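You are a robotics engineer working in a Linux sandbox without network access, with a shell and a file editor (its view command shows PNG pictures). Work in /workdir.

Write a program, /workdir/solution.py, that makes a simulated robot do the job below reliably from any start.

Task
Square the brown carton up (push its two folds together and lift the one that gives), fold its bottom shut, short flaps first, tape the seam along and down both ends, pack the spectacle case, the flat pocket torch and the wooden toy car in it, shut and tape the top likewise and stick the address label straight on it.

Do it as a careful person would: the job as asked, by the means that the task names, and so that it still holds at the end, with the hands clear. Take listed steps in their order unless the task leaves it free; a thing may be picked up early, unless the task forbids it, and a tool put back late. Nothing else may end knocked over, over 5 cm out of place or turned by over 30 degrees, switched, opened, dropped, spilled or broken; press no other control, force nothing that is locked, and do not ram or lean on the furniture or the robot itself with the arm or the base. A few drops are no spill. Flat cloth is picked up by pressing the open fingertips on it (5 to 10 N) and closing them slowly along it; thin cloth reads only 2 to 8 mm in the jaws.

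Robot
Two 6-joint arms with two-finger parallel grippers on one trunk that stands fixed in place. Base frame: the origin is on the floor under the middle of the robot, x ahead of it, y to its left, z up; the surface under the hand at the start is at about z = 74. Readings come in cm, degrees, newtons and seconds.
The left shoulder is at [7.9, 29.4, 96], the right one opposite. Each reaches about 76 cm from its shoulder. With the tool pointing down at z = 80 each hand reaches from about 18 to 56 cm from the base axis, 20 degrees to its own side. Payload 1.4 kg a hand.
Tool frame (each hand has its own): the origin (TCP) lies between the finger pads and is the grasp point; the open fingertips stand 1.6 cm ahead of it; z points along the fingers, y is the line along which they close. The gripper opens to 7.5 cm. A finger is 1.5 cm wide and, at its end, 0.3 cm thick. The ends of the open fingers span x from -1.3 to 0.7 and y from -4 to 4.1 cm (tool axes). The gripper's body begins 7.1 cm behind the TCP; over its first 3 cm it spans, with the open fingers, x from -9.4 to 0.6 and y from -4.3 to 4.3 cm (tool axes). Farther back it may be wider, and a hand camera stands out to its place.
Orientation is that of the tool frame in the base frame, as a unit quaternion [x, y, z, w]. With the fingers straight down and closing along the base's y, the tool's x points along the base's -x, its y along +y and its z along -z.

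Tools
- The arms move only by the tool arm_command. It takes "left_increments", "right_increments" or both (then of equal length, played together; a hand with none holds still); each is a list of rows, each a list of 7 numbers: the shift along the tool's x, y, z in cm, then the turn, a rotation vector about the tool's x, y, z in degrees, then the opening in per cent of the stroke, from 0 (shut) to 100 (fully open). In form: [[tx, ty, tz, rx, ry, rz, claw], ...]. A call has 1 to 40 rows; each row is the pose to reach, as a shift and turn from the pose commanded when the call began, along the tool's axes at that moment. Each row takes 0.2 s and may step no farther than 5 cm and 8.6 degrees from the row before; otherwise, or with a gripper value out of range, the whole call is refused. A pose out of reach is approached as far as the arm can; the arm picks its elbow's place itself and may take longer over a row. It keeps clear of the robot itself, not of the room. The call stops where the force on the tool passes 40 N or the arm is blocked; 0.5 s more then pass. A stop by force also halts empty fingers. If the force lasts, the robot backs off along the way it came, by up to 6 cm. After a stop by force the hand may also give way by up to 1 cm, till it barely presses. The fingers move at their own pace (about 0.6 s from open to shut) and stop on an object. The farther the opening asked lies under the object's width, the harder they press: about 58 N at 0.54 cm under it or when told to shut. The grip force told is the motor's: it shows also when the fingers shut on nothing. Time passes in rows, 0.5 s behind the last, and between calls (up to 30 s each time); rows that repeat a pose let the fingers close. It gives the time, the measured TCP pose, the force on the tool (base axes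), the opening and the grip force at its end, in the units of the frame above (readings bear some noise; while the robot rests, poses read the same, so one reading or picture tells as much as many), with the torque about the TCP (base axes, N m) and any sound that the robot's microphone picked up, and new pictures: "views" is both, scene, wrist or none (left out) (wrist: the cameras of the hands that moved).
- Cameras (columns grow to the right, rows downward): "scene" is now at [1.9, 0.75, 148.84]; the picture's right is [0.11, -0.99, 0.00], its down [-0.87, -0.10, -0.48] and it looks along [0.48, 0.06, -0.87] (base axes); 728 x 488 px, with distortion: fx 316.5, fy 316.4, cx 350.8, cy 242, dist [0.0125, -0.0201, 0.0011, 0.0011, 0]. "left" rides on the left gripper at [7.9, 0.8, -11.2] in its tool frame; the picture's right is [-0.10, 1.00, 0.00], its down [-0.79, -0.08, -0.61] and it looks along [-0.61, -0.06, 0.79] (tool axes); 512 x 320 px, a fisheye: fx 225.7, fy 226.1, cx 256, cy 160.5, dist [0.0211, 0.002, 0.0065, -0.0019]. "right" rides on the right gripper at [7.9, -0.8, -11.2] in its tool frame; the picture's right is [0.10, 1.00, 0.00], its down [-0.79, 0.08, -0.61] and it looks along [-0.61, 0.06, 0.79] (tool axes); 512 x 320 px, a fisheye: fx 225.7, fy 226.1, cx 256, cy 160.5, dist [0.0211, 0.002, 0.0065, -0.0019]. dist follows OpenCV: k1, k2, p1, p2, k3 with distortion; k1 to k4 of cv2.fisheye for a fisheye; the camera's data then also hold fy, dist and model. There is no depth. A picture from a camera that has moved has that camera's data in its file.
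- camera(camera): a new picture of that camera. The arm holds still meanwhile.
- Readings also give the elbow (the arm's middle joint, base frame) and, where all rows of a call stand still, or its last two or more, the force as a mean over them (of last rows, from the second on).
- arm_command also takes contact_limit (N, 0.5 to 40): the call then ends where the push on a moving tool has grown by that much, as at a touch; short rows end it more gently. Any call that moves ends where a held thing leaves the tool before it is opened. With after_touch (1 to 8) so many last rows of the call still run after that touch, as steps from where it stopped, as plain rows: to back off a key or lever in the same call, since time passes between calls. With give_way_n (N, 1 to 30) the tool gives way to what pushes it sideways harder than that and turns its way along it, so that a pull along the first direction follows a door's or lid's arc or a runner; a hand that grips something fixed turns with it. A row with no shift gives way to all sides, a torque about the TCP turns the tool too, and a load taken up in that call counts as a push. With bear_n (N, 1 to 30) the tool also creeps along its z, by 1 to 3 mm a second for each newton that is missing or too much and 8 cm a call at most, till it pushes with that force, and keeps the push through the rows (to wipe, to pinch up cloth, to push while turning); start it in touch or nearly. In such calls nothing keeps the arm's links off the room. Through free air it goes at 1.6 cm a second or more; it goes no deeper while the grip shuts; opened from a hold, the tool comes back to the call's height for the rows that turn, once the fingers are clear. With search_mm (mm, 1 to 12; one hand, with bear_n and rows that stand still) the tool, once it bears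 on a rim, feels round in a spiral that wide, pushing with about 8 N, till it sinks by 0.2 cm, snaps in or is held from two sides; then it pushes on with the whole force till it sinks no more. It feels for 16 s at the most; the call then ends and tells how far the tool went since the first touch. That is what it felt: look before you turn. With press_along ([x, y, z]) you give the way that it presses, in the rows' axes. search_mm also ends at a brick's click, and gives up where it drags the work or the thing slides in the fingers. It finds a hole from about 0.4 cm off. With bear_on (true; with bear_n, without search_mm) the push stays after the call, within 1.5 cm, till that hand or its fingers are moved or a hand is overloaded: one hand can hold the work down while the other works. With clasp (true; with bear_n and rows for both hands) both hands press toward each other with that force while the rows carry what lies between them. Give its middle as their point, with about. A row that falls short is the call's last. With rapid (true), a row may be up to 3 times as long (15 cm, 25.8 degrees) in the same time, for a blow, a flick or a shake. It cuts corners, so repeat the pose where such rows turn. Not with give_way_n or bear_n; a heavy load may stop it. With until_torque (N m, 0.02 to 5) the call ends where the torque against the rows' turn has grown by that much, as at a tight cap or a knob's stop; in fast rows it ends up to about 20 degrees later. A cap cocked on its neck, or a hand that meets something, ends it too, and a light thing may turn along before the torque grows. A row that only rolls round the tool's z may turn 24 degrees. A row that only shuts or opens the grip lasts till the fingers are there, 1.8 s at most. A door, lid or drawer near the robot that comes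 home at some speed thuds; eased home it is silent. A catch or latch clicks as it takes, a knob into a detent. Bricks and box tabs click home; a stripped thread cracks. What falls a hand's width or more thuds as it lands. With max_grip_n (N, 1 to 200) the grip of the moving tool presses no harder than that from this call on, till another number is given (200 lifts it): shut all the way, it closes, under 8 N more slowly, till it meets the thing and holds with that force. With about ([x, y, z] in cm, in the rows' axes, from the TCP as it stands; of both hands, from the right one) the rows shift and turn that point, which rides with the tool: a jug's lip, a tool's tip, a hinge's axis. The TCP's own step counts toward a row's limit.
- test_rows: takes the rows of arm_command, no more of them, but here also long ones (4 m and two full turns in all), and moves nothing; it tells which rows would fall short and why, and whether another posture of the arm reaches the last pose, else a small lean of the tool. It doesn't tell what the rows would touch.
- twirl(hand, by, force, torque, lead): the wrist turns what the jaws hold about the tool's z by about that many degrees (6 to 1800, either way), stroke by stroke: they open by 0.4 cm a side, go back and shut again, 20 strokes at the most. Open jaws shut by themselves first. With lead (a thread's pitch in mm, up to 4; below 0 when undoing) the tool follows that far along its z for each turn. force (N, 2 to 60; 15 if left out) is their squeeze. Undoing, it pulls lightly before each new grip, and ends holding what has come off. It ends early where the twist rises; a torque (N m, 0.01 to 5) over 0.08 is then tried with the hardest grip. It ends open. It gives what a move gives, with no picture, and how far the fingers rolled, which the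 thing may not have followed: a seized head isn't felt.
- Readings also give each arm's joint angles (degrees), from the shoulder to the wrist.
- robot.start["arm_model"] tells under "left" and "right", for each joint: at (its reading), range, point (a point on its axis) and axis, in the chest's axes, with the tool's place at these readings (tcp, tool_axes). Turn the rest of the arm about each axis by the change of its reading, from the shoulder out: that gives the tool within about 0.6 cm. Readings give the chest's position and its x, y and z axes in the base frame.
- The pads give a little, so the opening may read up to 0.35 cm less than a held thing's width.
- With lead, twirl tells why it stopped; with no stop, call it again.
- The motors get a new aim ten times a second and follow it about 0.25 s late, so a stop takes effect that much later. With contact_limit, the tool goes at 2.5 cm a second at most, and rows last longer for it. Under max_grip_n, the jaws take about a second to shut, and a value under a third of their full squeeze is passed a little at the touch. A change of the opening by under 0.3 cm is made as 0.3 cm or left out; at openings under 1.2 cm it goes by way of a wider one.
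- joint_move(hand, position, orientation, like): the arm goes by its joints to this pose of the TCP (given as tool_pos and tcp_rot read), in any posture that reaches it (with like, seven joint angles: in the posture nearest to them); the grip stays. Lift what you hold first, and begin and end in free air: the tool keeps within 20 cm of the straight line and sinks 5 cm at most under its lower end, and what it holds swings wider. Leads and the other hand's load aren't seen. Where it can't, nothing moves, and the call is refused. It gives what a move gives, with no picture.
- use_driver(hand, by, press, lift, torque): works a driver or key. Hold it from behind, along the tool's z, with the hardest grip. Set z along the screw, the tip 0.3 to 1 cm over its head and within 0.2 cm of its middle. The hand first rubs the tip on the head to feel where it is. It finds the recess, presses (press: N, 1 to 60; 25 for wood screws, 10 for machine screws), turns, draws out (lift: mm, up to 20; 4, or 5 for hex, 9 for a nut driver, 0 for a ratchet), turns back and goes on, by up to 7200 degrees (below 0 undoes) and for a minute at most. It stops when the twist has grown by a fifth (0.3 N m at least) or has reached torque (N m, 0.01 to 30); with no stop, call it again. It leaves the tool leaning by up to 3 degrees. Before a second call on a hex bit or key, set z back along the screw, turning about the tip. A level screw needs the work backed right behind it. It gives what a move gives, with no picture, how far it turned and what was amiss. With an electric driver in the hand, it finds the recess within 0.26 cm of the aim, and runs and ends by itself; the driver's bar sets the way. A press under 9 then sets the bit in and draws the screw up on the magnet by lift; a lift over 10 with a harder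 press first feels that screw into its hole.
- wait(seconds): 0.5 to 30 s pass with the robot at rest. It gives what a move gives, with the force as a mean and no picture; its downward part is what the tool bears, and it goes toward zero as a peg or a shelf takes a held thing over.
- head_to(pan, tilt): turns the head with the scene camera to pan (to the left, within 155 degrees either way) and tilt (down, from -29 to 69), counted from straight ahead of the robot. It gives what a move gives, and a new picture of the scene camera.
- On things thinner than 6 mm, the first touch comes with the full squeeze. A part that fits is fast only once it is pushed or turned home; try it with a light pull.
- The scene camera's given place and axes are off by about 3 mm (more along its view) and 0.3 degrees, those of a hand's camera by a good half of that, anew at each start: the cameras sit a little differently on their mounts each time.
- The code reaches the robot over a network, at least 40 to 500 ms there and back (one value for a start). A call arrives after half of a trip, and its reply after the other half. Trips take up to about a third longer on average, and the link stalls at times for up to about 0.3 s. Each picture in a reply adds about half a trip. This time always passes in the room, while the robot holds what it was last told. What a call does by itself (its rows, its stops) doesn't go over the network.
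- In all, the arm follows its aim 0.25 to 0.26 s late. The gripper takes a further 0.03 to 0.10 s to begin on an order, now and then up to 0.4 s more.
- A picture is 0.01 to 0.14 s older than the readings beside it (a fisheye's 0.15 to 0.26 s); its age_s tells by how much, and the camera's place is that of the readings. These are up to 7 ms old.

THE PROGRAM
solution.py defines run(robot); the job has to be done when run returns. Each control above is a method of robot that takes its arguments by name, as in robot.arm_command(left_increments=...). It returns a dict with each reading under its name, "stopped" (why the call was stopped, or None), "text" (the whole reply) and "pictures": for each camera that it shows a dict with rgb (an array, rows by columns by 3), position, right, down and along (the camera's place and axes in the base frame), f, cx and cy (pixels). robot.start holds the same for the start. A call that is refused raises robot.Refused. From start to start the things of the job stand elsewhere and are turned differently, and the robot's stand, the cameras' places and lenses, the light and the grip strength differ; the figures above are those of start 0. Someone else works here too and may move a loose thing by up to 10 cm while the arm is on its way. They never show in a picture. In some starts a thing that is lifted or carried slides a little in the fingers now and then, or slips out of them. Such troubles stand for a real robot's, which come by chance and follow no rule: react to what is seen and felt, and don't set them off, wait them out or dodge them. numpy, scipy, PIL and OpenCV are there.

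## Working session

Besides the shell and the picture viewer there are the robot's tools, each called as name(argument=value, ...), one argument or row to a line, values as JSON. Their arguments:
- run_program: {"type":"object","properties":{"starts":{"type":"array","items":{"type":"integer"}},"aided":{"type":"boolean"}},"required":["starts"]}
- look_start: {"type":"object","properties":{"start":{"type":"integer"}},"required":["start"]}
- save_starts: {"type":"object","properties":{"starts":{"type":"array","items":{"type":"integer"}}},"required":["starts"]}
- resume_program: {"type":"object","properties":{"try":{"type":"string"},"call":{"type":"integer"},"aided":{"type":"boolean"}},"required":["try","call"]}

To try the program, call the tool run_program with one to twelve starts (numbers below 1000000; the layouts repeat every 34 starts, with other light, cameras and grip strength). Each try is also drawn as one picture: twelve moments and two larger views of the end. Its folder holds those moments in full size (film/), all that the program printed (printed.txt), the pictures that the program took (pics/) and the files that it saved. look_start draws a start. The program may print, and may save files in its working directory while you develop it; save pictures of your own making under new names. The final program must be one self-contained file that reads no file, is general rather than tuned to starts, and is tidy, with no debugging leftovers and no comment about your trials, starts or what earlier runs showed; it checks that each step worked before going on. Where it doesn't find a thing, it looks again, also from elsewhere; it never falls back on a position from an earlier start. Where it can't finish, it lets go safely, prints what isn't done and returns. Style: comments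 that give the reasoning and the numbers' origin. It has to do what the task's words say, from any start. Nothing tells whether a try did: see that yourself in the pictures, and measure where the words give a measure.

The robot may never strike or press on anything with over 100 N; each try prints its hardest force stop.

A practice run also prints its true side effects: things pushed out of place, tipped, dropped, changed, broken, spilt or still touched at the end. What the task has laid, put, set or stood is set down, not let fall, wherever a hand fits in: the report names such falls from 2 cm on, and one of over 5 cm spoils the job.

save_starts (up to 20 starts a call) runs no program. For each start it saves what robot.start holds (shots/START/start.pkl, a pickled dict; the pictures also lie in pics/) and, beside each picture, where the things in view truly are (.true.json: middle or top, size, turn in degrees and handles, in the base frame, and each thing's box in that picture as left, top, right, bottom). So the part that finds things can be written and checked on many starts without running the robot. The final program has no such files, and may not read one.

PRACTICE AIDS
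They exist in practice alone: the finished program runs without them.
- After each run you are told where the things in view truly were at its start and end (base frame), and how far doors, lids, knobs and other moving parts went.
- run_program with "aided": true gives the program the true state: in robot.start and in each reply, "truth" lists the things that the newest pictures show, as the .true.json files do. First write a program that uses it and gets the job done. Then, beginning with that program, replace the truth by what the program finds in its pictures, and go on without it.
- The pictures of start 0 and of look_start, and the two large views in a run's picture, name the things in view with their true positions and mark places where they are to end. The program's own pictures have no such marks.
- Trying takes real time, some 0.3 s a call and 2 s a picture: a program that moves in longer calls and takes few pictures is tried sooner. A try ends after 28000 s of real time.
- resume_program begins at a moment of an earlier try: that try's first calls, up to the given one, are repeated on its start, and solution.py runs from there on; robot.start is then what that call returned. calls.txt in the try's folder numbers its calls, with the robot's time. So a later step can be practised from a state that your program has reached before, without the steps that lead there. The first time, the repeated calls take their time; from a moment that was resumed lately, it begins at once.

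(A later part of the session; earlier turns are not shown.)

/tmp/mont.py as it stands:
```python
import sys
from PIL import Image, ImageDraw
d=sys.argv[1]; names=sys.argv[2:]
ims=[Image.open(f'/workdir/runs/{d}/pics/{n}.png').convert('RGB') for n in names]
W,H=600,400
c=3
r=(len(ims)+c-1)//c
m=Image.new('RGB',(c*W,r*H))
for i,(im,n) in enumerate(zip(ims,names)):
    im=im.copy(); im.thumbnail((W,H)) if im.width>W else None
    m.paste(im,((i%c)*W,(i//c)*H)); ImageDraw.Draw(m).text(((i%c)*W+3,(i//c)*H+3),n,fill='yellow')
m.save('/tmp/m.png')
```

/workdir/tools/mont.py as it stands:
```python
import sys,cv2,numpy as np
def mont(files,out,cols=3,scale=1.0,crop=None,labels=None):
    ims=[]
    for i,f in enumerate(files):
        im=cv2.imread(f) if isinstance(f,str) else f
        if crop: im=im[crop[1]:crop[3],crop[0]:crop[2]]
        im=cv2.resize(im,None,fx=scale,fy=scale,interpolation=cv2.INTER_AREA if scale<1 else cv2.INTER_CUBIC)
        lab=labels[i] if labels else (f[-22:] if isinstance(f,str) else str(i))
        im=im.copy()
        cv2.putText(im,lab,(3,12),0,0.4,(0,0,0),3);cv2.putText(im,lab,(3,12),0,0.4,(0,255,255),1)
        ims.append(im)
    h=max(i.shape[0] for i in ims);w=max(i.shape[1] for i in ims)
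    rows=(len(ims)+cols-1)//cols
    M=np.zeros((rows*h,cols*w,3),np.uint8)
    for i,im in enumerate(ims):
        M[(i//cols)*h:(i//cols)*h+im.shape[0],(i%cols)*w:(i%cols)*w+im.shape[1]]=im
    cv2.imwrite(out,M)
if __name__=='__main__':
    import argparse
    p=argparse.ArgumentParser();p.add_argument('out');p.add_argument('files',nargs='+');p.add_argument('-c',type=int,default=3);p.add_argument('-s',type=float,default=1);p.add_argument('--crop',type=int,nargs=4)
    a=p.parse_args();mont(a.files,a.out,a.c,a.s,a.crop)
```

View /workdir/runs/101_start275/film.png

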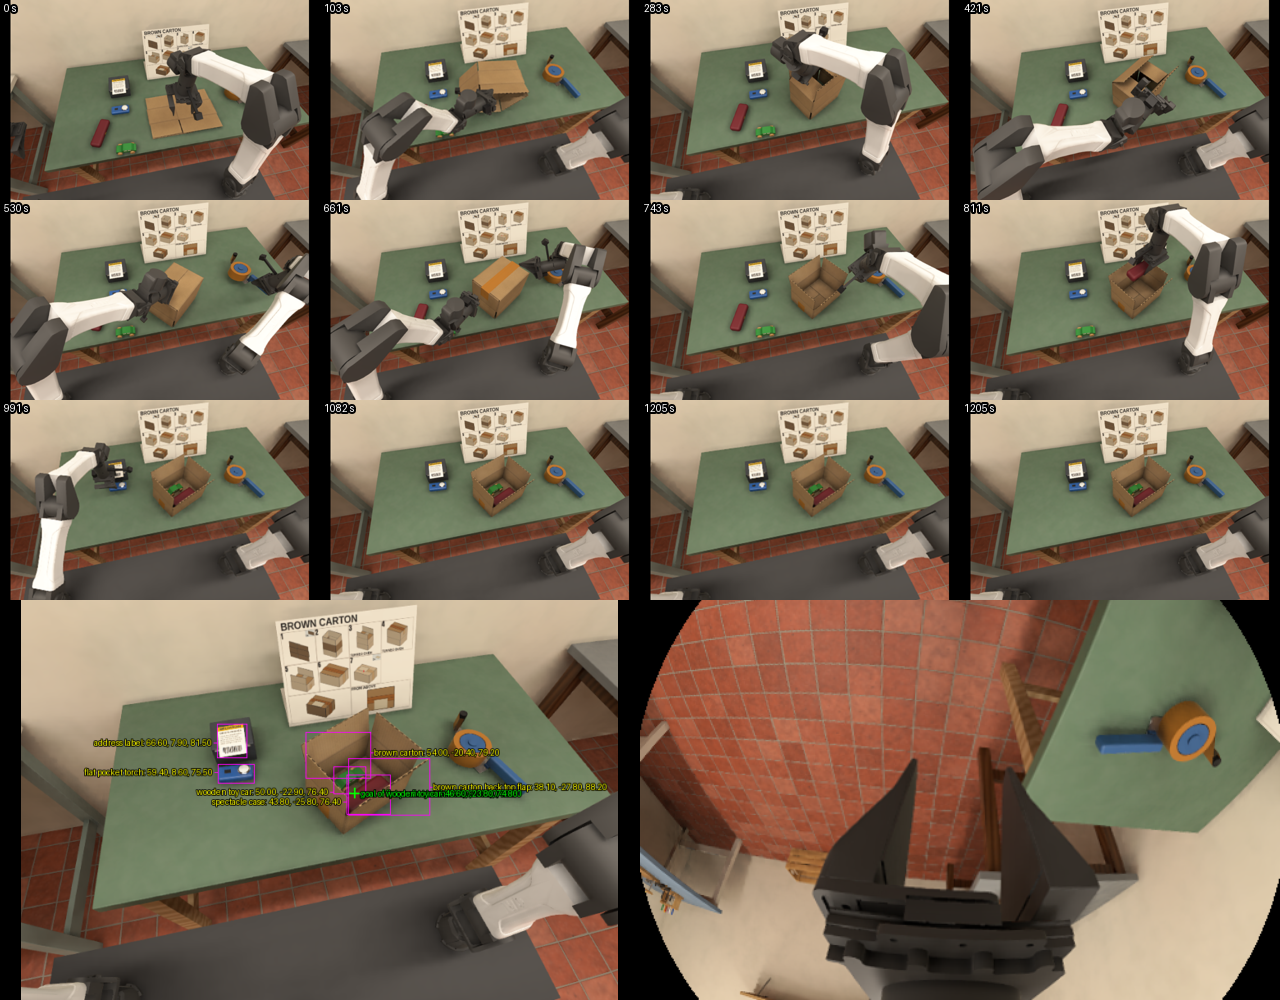

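```bash
cd /workdir && cat src/steps2.py
```

```text
# ---------------------------------------------------------------- loose things
HOVER = 4.5  # the finger ends then pass 2 cm over the tallest of the goods


def good_grip(end, lean, along=0.0, side=0.0):
    """The hand across a thing's width, leaning toward one end, with the finger ends 1.1 cm over the table."""
    R = rot(X, side) @ frame(vec(end * sin(lean), 0, -cos(lean)), x=-end * X)
    return pose([-end * along, 0, 1.1 + 1.6 * cos(lean) + 0.6 * sin(abs(lean)) + 2 * sin(abs(side))], R)


def gun_grip(lean, along, flip, side=0.0):
    """The hand on the gun's handle, leaning toward the roller. With flip -1 the camera is on the roller's side."""
    return pose([along, HANDLE_Y, -0.3 + 1.8 * sin(abs(side))], rot(X, side) @ frame(vec(sin(lean), 0, -cos(lean)), y=flip * Y))


# Only with this grip, near the roll and with the camera forward, does the wrist reach all along the seam.
TAPING_GRIP = gun_grip(20, -19.5, -1)


SIDE_LEANS = (0, -9, 9, -18, 18, -28)
TURNED_OVER = pose([0, 2 * HANDLE_Y, 0], rot(X, 180))  # about the handle
SCOOPING = 5.6  # 1.8 cm more than the handle measures aslant


def come_down(T):
    """A hand that leans sideways begins higher and farther back, for the sake of its lower finger."""
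    return [shifted(T, (HOVER + 4.5 * abs(T[2, 1])) * Z - 3 * T[2, 1] * T[:3, 1]), T]


def take(job, name, plan, widths, force):
    """Picks a thing up and gives the hand and its grip, which plan(place) chooses.

    The hand's own camera has the last word, as the thing may have been moved and the hand is not quite where it reads.
    """
    from_afar, fresh = job.places[name], False
    for _ in range(8):
        place = job.places[name]
        hand, grip = plan(place)
        job.opening[hand] = OPEN
        job.travel(hand, come_down(place @ grip)[0])
        if not job.find(name, job.look(hand)) and not fresh:
            job.search(name)
            moved, from_afar, fresh = differ(job.places[name], from_afar, 1, 5), job.places[name], True
            if not moved:
                job.put(name, place)
            continue
        fresh = False
        over, goal = come_down(job.places[name] @ grip)
        planned, score = (job.rate(hand, come_down(low), OPEN, list(job.blocks)) for low in (place @ grip, goal))
        if differ(goal, place @ grip, 2.5, 15) or score < min(0.8, planned - 0.6):
            continue
        job.settle({hand: over}, turn=True)
        with contextlib.suppress(Stopped):
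            job.move(hand, job.ahead(hand, goal), step=1.2)
        if job.at(hand)[2, 3] > goal[2, 3] + 1.1:
            # A finger has come down on something, so another grip is tried.
            job.missed.append(goal)
            job.move(hand, over)
            continue
        job.settle({hand: goal}, 0.4)
        job.jaws(hand, 0, max_grip_n=force)
        if widths[0] < job.width(hand) < widths[1]:
            hold(job, hand, name, grip)
            return hand, grip
        let_go(job, hand)
    raise Failed("cannot get hold of the " + name)


def hold(job, hand, name, grip):
    job.held[hand] = name, grip, job.places[name]
    job.load[hand] = filled(KINDS[name].blocks(inv(grip)))
    job.remove(name)
    job.missed.clear()


def let_go(job, hand, opening=OPEN, rise=HOVER + 1):
    job.held.pop(hand, None)
    job.load[hand] = job.load[hand][:0]
    job.jaws(hand, opening, max_grip_n=200)
    if rise:
        job.move(hand, shifted(job.aim[hand], rise * Z))


def set_down(job, hand, place=None, grip=None):
    """Lays a held thing at a place, or else back where it was."""
    name, old_grip, old_place = job.held[hand]
    place, grip = old_place if place is None else place, old_grip if grip is None else grip
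    over, goal = come_down(place @ grip)
    job.travel(hand, over, 0.75)
    job.move(hand, shifted(goal, 1.2 * Z), step=1.5)
    job.move(hand, shifted(job.ahead(hand, goal), -0.1 * Z), step=0.6, hold=1)
    let_go(job, hand)
    job.put(name, place)
    job.park(hand)


def give_up(job, hand):
    """Ends a hold after trouble. Jaws that were reported empty may still have the thing by a corner."""
    job.jaws(hand, 0)
    if job.width(hand) > 1.2:
        set_down(job, hand)
    else:
        let_go(job, hand, rise=2)


def again_if_lost(step):
    """Repeats a step with a loose thing if that slipped out of the fingers, once it is found again."""
    def repeated(job, name, *args):
        for left in range(3, -1, -1):
            try:
                return step(job, name, *args)
            except Slipped:
                if not left or not job.held:
                    raise
                give_up(job, *job.held)
                job.search(name)
    return repeated


def good_grips(job, name, place, hand, upright=False):
    """The grips with which a hand can take a good there, the best first, each with its score."""
    found = []
    choices = [(0, 6), [0], [0]] if upright else [(0, 15, 30, 42, 50), np.linspace(0, GOODS[name][1][0] / 2 - 2, 3), (0, -12, 12)]
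    for end, lean, along, side in itertools.product((1, -1), *choices):
        grip, cost = good_grip(end, lean, along, side), 0.015 * lean + 0.3 * along + 0.08 * abs(side)
        score = min(2.0, job.rate(hand, come_down(place @ grip), OPEN, [name], floor=-3)) - cost
        if score > -4:
            found.append(Plan(score, hand, grip))
    return sorted(found, key=lambda plan: -plan.score)


def take_good(job, name, plan):
    # A car that lies on its side measures 2.6 cm between its floor and its roof.
    hand, grip = take(job, name, plan, (2.0, GOODS[name][1][1] + 0.7), 35)
    job.move(hand, shifted(job.aim[hand], HOVER * Z), step=1.5)
    return hand, grip


def out_of_the_way(job, name, place):
    """How far a thing at this place is from the room that the work needs."""
    spheres = filled(KINDS[name].blocks(place))
    free = room(spheres, [bench_room(job)])
    return min(free, apart(spheres, job.reserved) - 1) if len(job.reserved) and free > -9 else free


def lies_clear(job, name, place):
    """The gun's handle may jut out over the table's edge, for the gun rests on its roll."""
    blocks = KINDS[name].blocks(place)
    return job.inside_edge(corners(blocks[0])) > 1.5 and room(filled(blocks), job.others(name)) > 2


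def moving_plan(job, name, wanted, pull=0.0):
    """The hand, the grip and the nearest free spot that is wanted(place) for one of the goods.

    Spots count for less where neither hand takes things easily; with a pull, also where the right one does not.
    """
    def cost(i):
        left, right = (max(0, math.dist(spots[i][:2, 3], BASE[hand][:2]) - easy) for hand, easy in zip(HANDS, (53, 43)))
        return 0.015 * math.dist(spots[i][:2, 3], start[:2, 3]) + 0.15 * min(left, right) + pull * right

    start, best = job.places[name], Plan(-99.0, None, None)
    spots = [lying(*spot) for spot in itertools.product(range(22, 62, 3), range(-9, 52, 3), range(0, 360, 30))]
    suits = lru_cache(None)(lambda i: lies_clear(job, name, spots[i]) and wanted(spots[i]))
    for score, hand, grip in sorted((plan for hand in HANDS for plan in good_grips(job, name, start, hand)[:6]),
                                    key=lambda plan: -plan.score):
        if score > best.score + 0.5:
            plan = job.choose(hand, lambda i: solve(hand, spots[i] @ grip)[1] > 3 and suits(i) and come_down(spots[i] @ grip),
                              [range(len(spots))], cost, enough=2.0, opening=OPEN, skip=[name],
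                              mates=job.shapes(other(hand), [PARKED[other(hand)]] * 2))
            if min(score, plan.score) > best.score:
                best = Plan(min(score, plan.score), (hand, grip), spots[plan.choice[0]])
    return best


def far_off(job, name):
    """Whether a good is beyond the reach of both hands, for any grip that would lift it."""
    place, along = job.places[name], GOODS[name][1][0] / 2 - 2
    return all(math.dist(place[:2, 3], BASE[hand][:2]) > 48
               and solve(hand, come_down(place @ good_grip(end, lean, along, side))[0])[1] < 0
               for hand, end, lean, side in itertools.product(HANDS, (1, -1), (30, 50), (0, -12, 12)))


def drawing_plan(job, name, hand):
    """A hand gains 5 cm if it takes a good by its very end and askew, leaning till its camera all but touches the table.
    Gives its poses above the good, a centimetre over that grip, and 9 cm nearer to the shoulder."""
    def way(end, lean, side, skew, short):
        spot = job.places[name] @ pose([end * (1.8 - short - GOODS[name][1][0] / 2), 0, 0.8], rot(Z, skew))
        T = spot @ good_grip(end, lean, 0, side)
        return come_down(T) + [shifted(T, -9 * outward(hand, T))]

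    # With more lean to the side, the upper finger would pass over the torch, whose body is 2.4 cm high.
    sides = (0, -14, 14) if name == "flat pocket torch" else (0, -14, 14, -24, 24)
    return job.choose(hand, way, [(1, -1), (30, 42, 50, 54, 57), sides, range(-16, 17, 8), np.arange(0, 2.5, 0.4)],
                      cost=lambda end, lean, side, skew, short: 0.001 * side ** 2 + 0.025 * abs(skew) + 0.5 * short,
                      enough=0.6, opening=OPEN, skip=GOODS)


def draw_nearer(job, name):
    """Draws a good along the table, which asks less of the grip than lifting it."""
    plans = {hand: drawing_plan(job, name, hand) for hand in HANDS}
    hand = max(HANDS, key=lambda h: plans[h].score)
    if plans[hand].score < -2.6:
        return
    over, low, end = plans[hand].way
    place, reserved, shift = job.places[name], job.reserved, (end - low)[:3, 3]
    swept = job.shapes(hand, [low, end], OPEN) + [filled(KINDS[name].blocks(shifted(place, shift)))]
    job.reserve(np.vstack([reserved, *swept]))
    for good in GOODS:
        if good != name and good in job.places and apart(filled(job.blocks[good]), np.vstack(swept)) < 0.5:
            move_aside(job, good)
    job.reserve(reserved)
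    job.park(other(hand))
    job.opening[hand] = OPEN
    job.travel(hand, over)
    # The camera looks so flat that it tells only how far to the side the good lies.
    sight = job.look(hand)
    meant = sight.draw(good_solids(name, place)) > 0
    seen = sight.mask(GOODS[name][0]) & grown(meant, 40)
    if seen.sum() > 0.2 * meant.sum() > 0:
        aside = (np.nonzero(seen)[1].mean() - np.nonzero(meant)[1].mean()) / sight.K[0, 0]
        low = shifted(low, aside * math.dist(sight.T[:3, 3], apply(low, TIP)) * sight.T[:3, 0] * (1, 1, 0))
        if TRACE: print("   draw", hand, plans[hand].score, plans[hand].choice, aside * 17)
        job.move(hand, come_down(low)[0], low, step=1)
        job.settle({hand: shifted(low, -Z)}, axes=(0, 0, 1))
        job.jaws(hand, 0, max_grip_n=35)
        if TRACE: print("   drawn", job.width(hand), job.tip(hand).round(1), apply(low, TIP).round(1), job.force(hand)); job.look(hand)
        with contextlib.suppress(Slipped):
            job.move(hand, *(shifted(job.aim[hand], share * shift + 1.2 * Z) for share in (0.2, 1)), step=0.8)
        let_go(job, hand)
        job.put(name, shifted(place, shift))
    # The camera may have nudged the flat carton.
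    job.search(*[thing for thing in ("carton", name) if thing in job.places])


@again_if_lost
def move_good(job, name, *wishes):
    """If something is moved meanwhile, the chosen spot may be taken, and the good goes back where it was."""
    plans = []

    def plan(place):
        plans.append(feasible(moving_plan(job, name, *wishes), "move the " + name, -4))
        job.park(other(plans[-1].choice[0]))
        return plans[-1].choice

    for _ in range(3):
        if far_off(job, name):
            draw_nearer(job, name)
    hand, grip = take_good(job, name, plan)
    job.travel(hand, come_down(plans[-1].way @ grip)[0], 0.75)
    quiet = job.review(job.look())
    set_down(job, hand, plans[-1].way if quiet else None)
    job.search(*[name] if quiet else [good for good in GOODS if good in job.places])


def move_aside(job, name):
    move_good(job, name, lambda place: out_of_the_way(job, name, place) > 2.5)


def gun_at(x, y, yaw):
    """The lying gun whose handle is gripped at (x, y)."""
    return lying(x, y, yaw) @ pose([19.5, -HANDLE_Y, GUN_HALF])


def take_gun(job, plan):
    """The place from which the gun is first taken is its home. The head tells that better than the hand's camera."""
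    places = []

    def noted(place):
        places.append(place)
        return "right", plan(place)

    take(job, "tape gun", noted, (1.6, 3.0), 200)
    if job.gun_home is None:
        job.gun_home = places[-1]
    job.move("right", shifted(job.aim["right"], (HOVER + 1) * Z), step=1.5)


def top_grip(gun, *grip):
    return TURNED_OVER @ gun_grip(*grip) if on_back(gun) else gun_grip(*grip)


def gun_plan(job, gun, goals):
    """The first of the goals that the hand reaches well, and a grip from above that suits both places.

    Where the handle lies across the arm's reach, the hand has to lean sideways; the jaws then turn the gun with them.
    """
    def way(i, lean, along, flip, first, last):
        lying_alike = on_back(gun) == on_back(goals[i])
        return lying_alike and [T for G, side in ((gun, first), (goals[i], last))
                                for T in come_down(G @ top_grip(G, lean, along, flip, side))]

    def cost(i, lean, along, flip, first, last):
        return 0.1 * i + 0.01 * abs(lean - 20) - 0.15 * (along + 21) + 0.06 * (abs(first) + abs(last))

    choices = [range(len(goals)), range(-10, 51, 10), (-21, -24, -26), (1, -1), SIDE_LEANS, (0, -8, 8)]
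    return job.choose("right", way, choices, cost, enough=1.5, opening=OPEN, skip=["tape gun"])


@again_if_lost
def move_gun(job, name, goals):
    plans = []

    def plan(gun):
        plans.append(feasible(gun_plan(job, gun, goals), "move the tape gun"))
        return top_grip(gun, *plans[-1].choice[1:5])

    take_gun(job, plan)
    i, lean, along, flip, _, last = plans[-1].choice
    set_down(job, "right", goals[i], top_grip(goals[i], lean, along, flip, last))


def scoop_plan(job, gun):
    """The hand comes from the robot's side, with one finger along the table and under the handle, which is 1.3 cm over it.
    Gives its poses above, before and at the handle."""
    def way(along, pitch, skew):
        handle = gun @ pose([along, HANDLE_Y, 0])
        across = cross(Z, gun[:3, 0])
        level = rot(Z, skew) @ across * np.sign(across @ outward("right", handle))
        T = pose(handle[:3, 3] + 0.7 * Z + level, frame(level * cos(pitch) - Z * sin(pitch), x=gun[:3, 0]))
        return [shifted(T, 3 * Z - 6 * level), shifted(T, -6 * level), T]

    return job.choose("right", way, [(-22, -24, -26), (25, 21, 29), range(-36, 37, 12)], enough=1.5, opening=SCOOPING,
                      cost=lambda along, pitch, skew: 0.15 * (-22 - along) + 0.05 * abs(pitch - 25) + 0.025 * abs(skew),
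                      skip=["tape gun"], work=[gun_blocks(gun)[:1]] * 3)


def from_above(job, gun, sides=(0,)):
    """The room for the best grip from above."""
    return job.choose("right", lambda *grip: come_down(gun @ top_grip(gun, *grip)),
                      [range(0, 51, 10), (-21, -26), (1, -1), sides], enough=1.5, opening=OPEN, skip=["tape gun"]).score


def scooping_spots(job, lie=np.eye(4)):
    """Free spots where the hand can take the gun both from above and from the side, the best first, with the latter way."""
    spots = [gun_at(*(BASE["right"] + reach * heading(azimuth))[:2], azimuth + turn) @ lie
             for reach in (44, 48) for azimuth in range(-55, -14, 8) for turn in (-120, -90, -60, 60, 90, 120)]
    plans = [(gun, scoop_plan(job, gun)) for gun in spots if lies_clear(job, "tape gun", gun) and from_above(job, gun) > 0]
    return [(gun, plan.way) for gun, plan in sorted(plans, key=lambda entry: -entry[1].score) if plan.score > -1]


def scoop_gun(job):
    """A hand that takes the handle from the side reaches 20 cm farther than from above, and can turn the gun over."""
    def roll_beyond(gun, way):
        return gun[:3, 1] @ way[2][:3, 2] > 0

    gun = job.places["tape gun"]
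    above, before, goal = way = feasible(scoop_plan(job, gun), "get under the tape gun's handle").way
    spots = [spot for spot in scooping_spots(job) if roll_beyond(*spot) == roll_beyond(gun, way)]
    if not spots:
        raise Failed("found no place for the tape gun")
    job.opening["right"] = SCOOPING
    job.travel("right", above)
    job.move("right", job.ahead("right", shifted(before, 1.5 * Z)), step=1)
    job.feel(["right"], -Z, 4, 0.5, 4.5)
    job.move("right", shifted(job.aim["right"], goal[:3, 3] - before[:3, 3]), step=1)
    job.jaws("right", 0, max_grip_n=200)
    if TRACE: print("   scooped", len(LOG) - 1, job.width("right"))
    if job.width("right") > 2:
        hold(job, "right", "tape gun", inv(gun) @ goal)
        gun, (above, before, goal) = spots[0]
        with contextlib.suppress(Slipped):
            job.move("right", shifted(job.at("right"), 7 * Z - 3 * outward("right", job.at("right"))), step=1.2)
            job.travel("right", shifted(goal, 10 * Z), 0.6)
            job.move("right", shifted(goal, 1.5 * Z), step=1)
        job.put("tape gun", gun)
    let_go(job, "right", SCOOPING + 1, 0)
    job.move("right", shifted(drawn_back(job.aim["right"], 7), -1.5 * Z), step=1.2)


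def retrieve_gun(job):
    """A gun that has slipped out may lie on its back, or too far off to be taken from above."""
    for _ in range(6):
        gun = job.places["tape gun"]
        near = from_above(job, gun, SIDE_LEANS) > -2
        if job.gun_home is None or near and not on_back(gun):
            return
        if near and scoop_plan(job, gun).score < 0:
            move_gun(job, "tape gun", [spot for spot, _ in scooping_spots(job, TURNED_OVER)[:8]])
        else:
            scoop_gun(job)
        job.search("tape gun")
    raise Failed("cannot get the tape gun back")


def gun_ready(job):
    """The spot nearest to the gun, out of the way, where it can be taken with the taping grip."""
    start = (job.places["tape gun"] @ TAPING_GRIP)[:2, 3]

    def way(*place):
        gun = gun_at(*place)
        good = solve("right", gun @ TAPING_GRIP)[1] > 4 and lies_clear(job, "tape gun", gun)
        good = good and out_of_the_way(job, "tape gun", gun) > 1.5
        return good and come_down(gun @ TAPING_GRIP) + come_down(gun @ gun_grip(30, -21, 1))

    return job.choose("right", way, [range(20, 50, 2), range(-78, -44, 2), range(-20, 91, 10)], enough=2.0, opening=OPEN,
                      cost=lambda x, y, yaw: 0.02 * math.dist((x, y), start) + 0.005 * abs(yaw), skip=["tape gun"])


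def room_for_taping_grip(job, gun):
    return job.rate("right", come_down(gun @ TAPING_GRIP), OPEN, ["tape gun"])


def ready_gun(job):
    """Moves the gun out of the way and within reach of the taping grip, unless it lies so."""
    retrieve_gun(job)
    gun = job.places["tape gun"]
    if out_of_the_way(job, "tape gun", gun) < 0 or room_for_taping_grip(job, gun) < 0.6:
        spot = gun_at(*feasible(gun_ready(job), "lay the tape gun ready").choice)
        move_gun(job, "tape gun", [spot])


def cut_off(job, name):
    """Whether a good lies where the hands can take it only as long as no carton stands on the bench."""
    def easiest():
        return max((plan.score for hand in HANDS for plan in good_grips(job, name, job.places[name], hand)), default=-9)

    now, job.blocks["bench"] = easiest(), Carton(job.bench).resting().hull()
    later = easiest()
    del job.blocks["bench"]
    return later < -0.6 and (now > later + 0.5 or far_off(job, name))


def make_room(job):
    """Moves aside the loose things that are in the way, or would be out of reach later. Tells whether there were any."""
    names = [name for name in LOOSE if name in job.places
             and (out_of_the_way(job, name, job.places[name]) < 0 or name in GOODS and cut_off(job, name))]
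    for name in sorted(names, key=lambda n: -job.places[n][1, 3]):
        if name in GOODS:
            move_aside(job, name)
        else:
            ready_gun(job)
    return bool(names)


def return_gun(job):
    """Lays the gun back where it was, or as near to that as the hand reaches."""
    home, middle = job.gun_home, apply(job.gun_home, GUN_MIDDLE)
    nearer = -outward("right", pose(middle))
    for tries, leeway in enumerate((2, 3.2, 3.6, 4.2)):
        job.search("tape gun")
        if not differ(job.places["tape gun"] @ pose(GUN_MIDDLE), home @ pose(GUN_MIDDLE), leeway, 5.5 * leeway):
            return
        if tries < 3:
            retrieve_gun(job)
            move_gun(job, "tape gun", [shifted(turned(home, Z, turn, middle), by * nearer)
                                       for by in (0, 1.2, 2.4) for turn in (0, -8, -16)])
    raise Failed("the tape gun is not back in its place")
```

```bash
cd /workdir && sed -n 385,470p runs/101_start275/calls.txt | tr '\n' ';' ; python3 /tmp/mont.py 101_start275 391_scene 406_left 416_left 419_left 428_left 431_left 437_left 444_left 452_left; cat /tmp/t1.py | head -40
```

```text
385 857.1 s arm_command;386 857.1 s camera;387 866.2 s arm_command;388 867.2 s arm_command;389 867.3 s camera;390 868.1 s arm_command;391 868.9 s arm_command;392 869.7 s arm_command;393 871.3 s arm_command;394 875.0 s arm_command;395 876.6 s arm_command;396 877.8 s arm_command;397 878.7 s arm_command;398 878.8 s camera;399 887.9 s arm_command;400 889.2 s arm_command;401 889.3 s camera;402 890.2 s arm_command;403 890.9 s arm_command;404 893.6 s arm_command;405 894.4 s arm_command;406 895.2 s arm_command;407 895.3 s camera;408 896.2 s arm_command;409 897.0 s arm_command;410 897.7 s arm_command;411 900.2 s arm_command;412 901.0 s arm_command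;413 901.9 s arm_command;414 902.0 s camera;415 902.8 s arm_command;416 903.6 s arm_command;417 904.4 s arm_command;418 907.0 s arm_command;419 907.8 s arm_command;420 908.7 s arm_command;421 908.7 s camera;422 909.6 s arm_command;423 912.2 s arm_command;424 913.0 s arm_command;425 914.8 s arm_command;426 919.8 s arm_command;427 919.9 s camera;428 920.2 s camera;429 927.4 s arm_command;430 927.5 s camera;431 928.4 s arm_command;432 929.2 s arm_command;433 930.5 s arm_command;434 933.1 s arm_command;435 934.3 s arm_command;436 941.1 s arm_command;437 941.1 s camera;438 942.1 s arm_command;439 944.4 s arm_command;440 948.0 s arm_command;441 948.8 s arm_command;442 949.5 s arm_command;443 950.3 s arm_command;444 951.1 s arm_command;445 952.5 s arm_command;446 956.6 s arm_command;447 956.7 s camera;448 960.6 s arm_command;449 966.9 s arm_command;450 967.0 s camera;451 967.9 s arm_command;452 968.7 s arm_command;453 971.4 s arm_command;454 972.1 s arm_command;455 973.0 s arm_command;456 973.0 s camera;457 973.9 s arm_command;458 974.7 s arm_command;459 977.3 s arm_command;460 978.1 s arm_command;461 978.9 s arm_command;462 979.0 s camera;463 979.8 s arm_command;464 980.6 s arm_command;465 983.2 s arm_command;466 984.0 s arm_command;467 984.8 s arm_command;468 984.9 s camera;469 985.7 s arm_command;470 986.5 s arm_command;import json,sys,numpy as np
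from PIL import Image
sys.path.insert(0,'/workdir')
from solution import *
def sight(d,n):
    j=json.load(open(f'/workdir/runs/{d}/pics/{n}.json')); j['rgb']=np.array(Image.open(f'/workdir/runs/{d}/pics/{n}.png').convert('RGB'))
    return Sight(j,table_colour(j['rgb']))
def show(T): return None if T is None else (T[:2,3].round(1).tolist(), round(bearing(T[:3,0])))
if __name__=='__main__':
  for n in '483_left 485_scene 487_left 494_left 496_scene 499_right 503_left 505_scene 507_left 512_right 515_left 520_right'.split():
    s=sight('097_start270',n); name='flat pocket torch'
    al=s.draw([prism(lying(61,3,0),circle(0,0,15),0,0)])>0
    own = ~grown(~grown(s.mask('blue') & al, 3), 3)
    print(n, [p.round(1) for p in s.blobs(own,TABLE+2,12)], [p.round(1) for p in s.blobs(own,TABLE+2,4)], show(find_good(name,s,al)))
```

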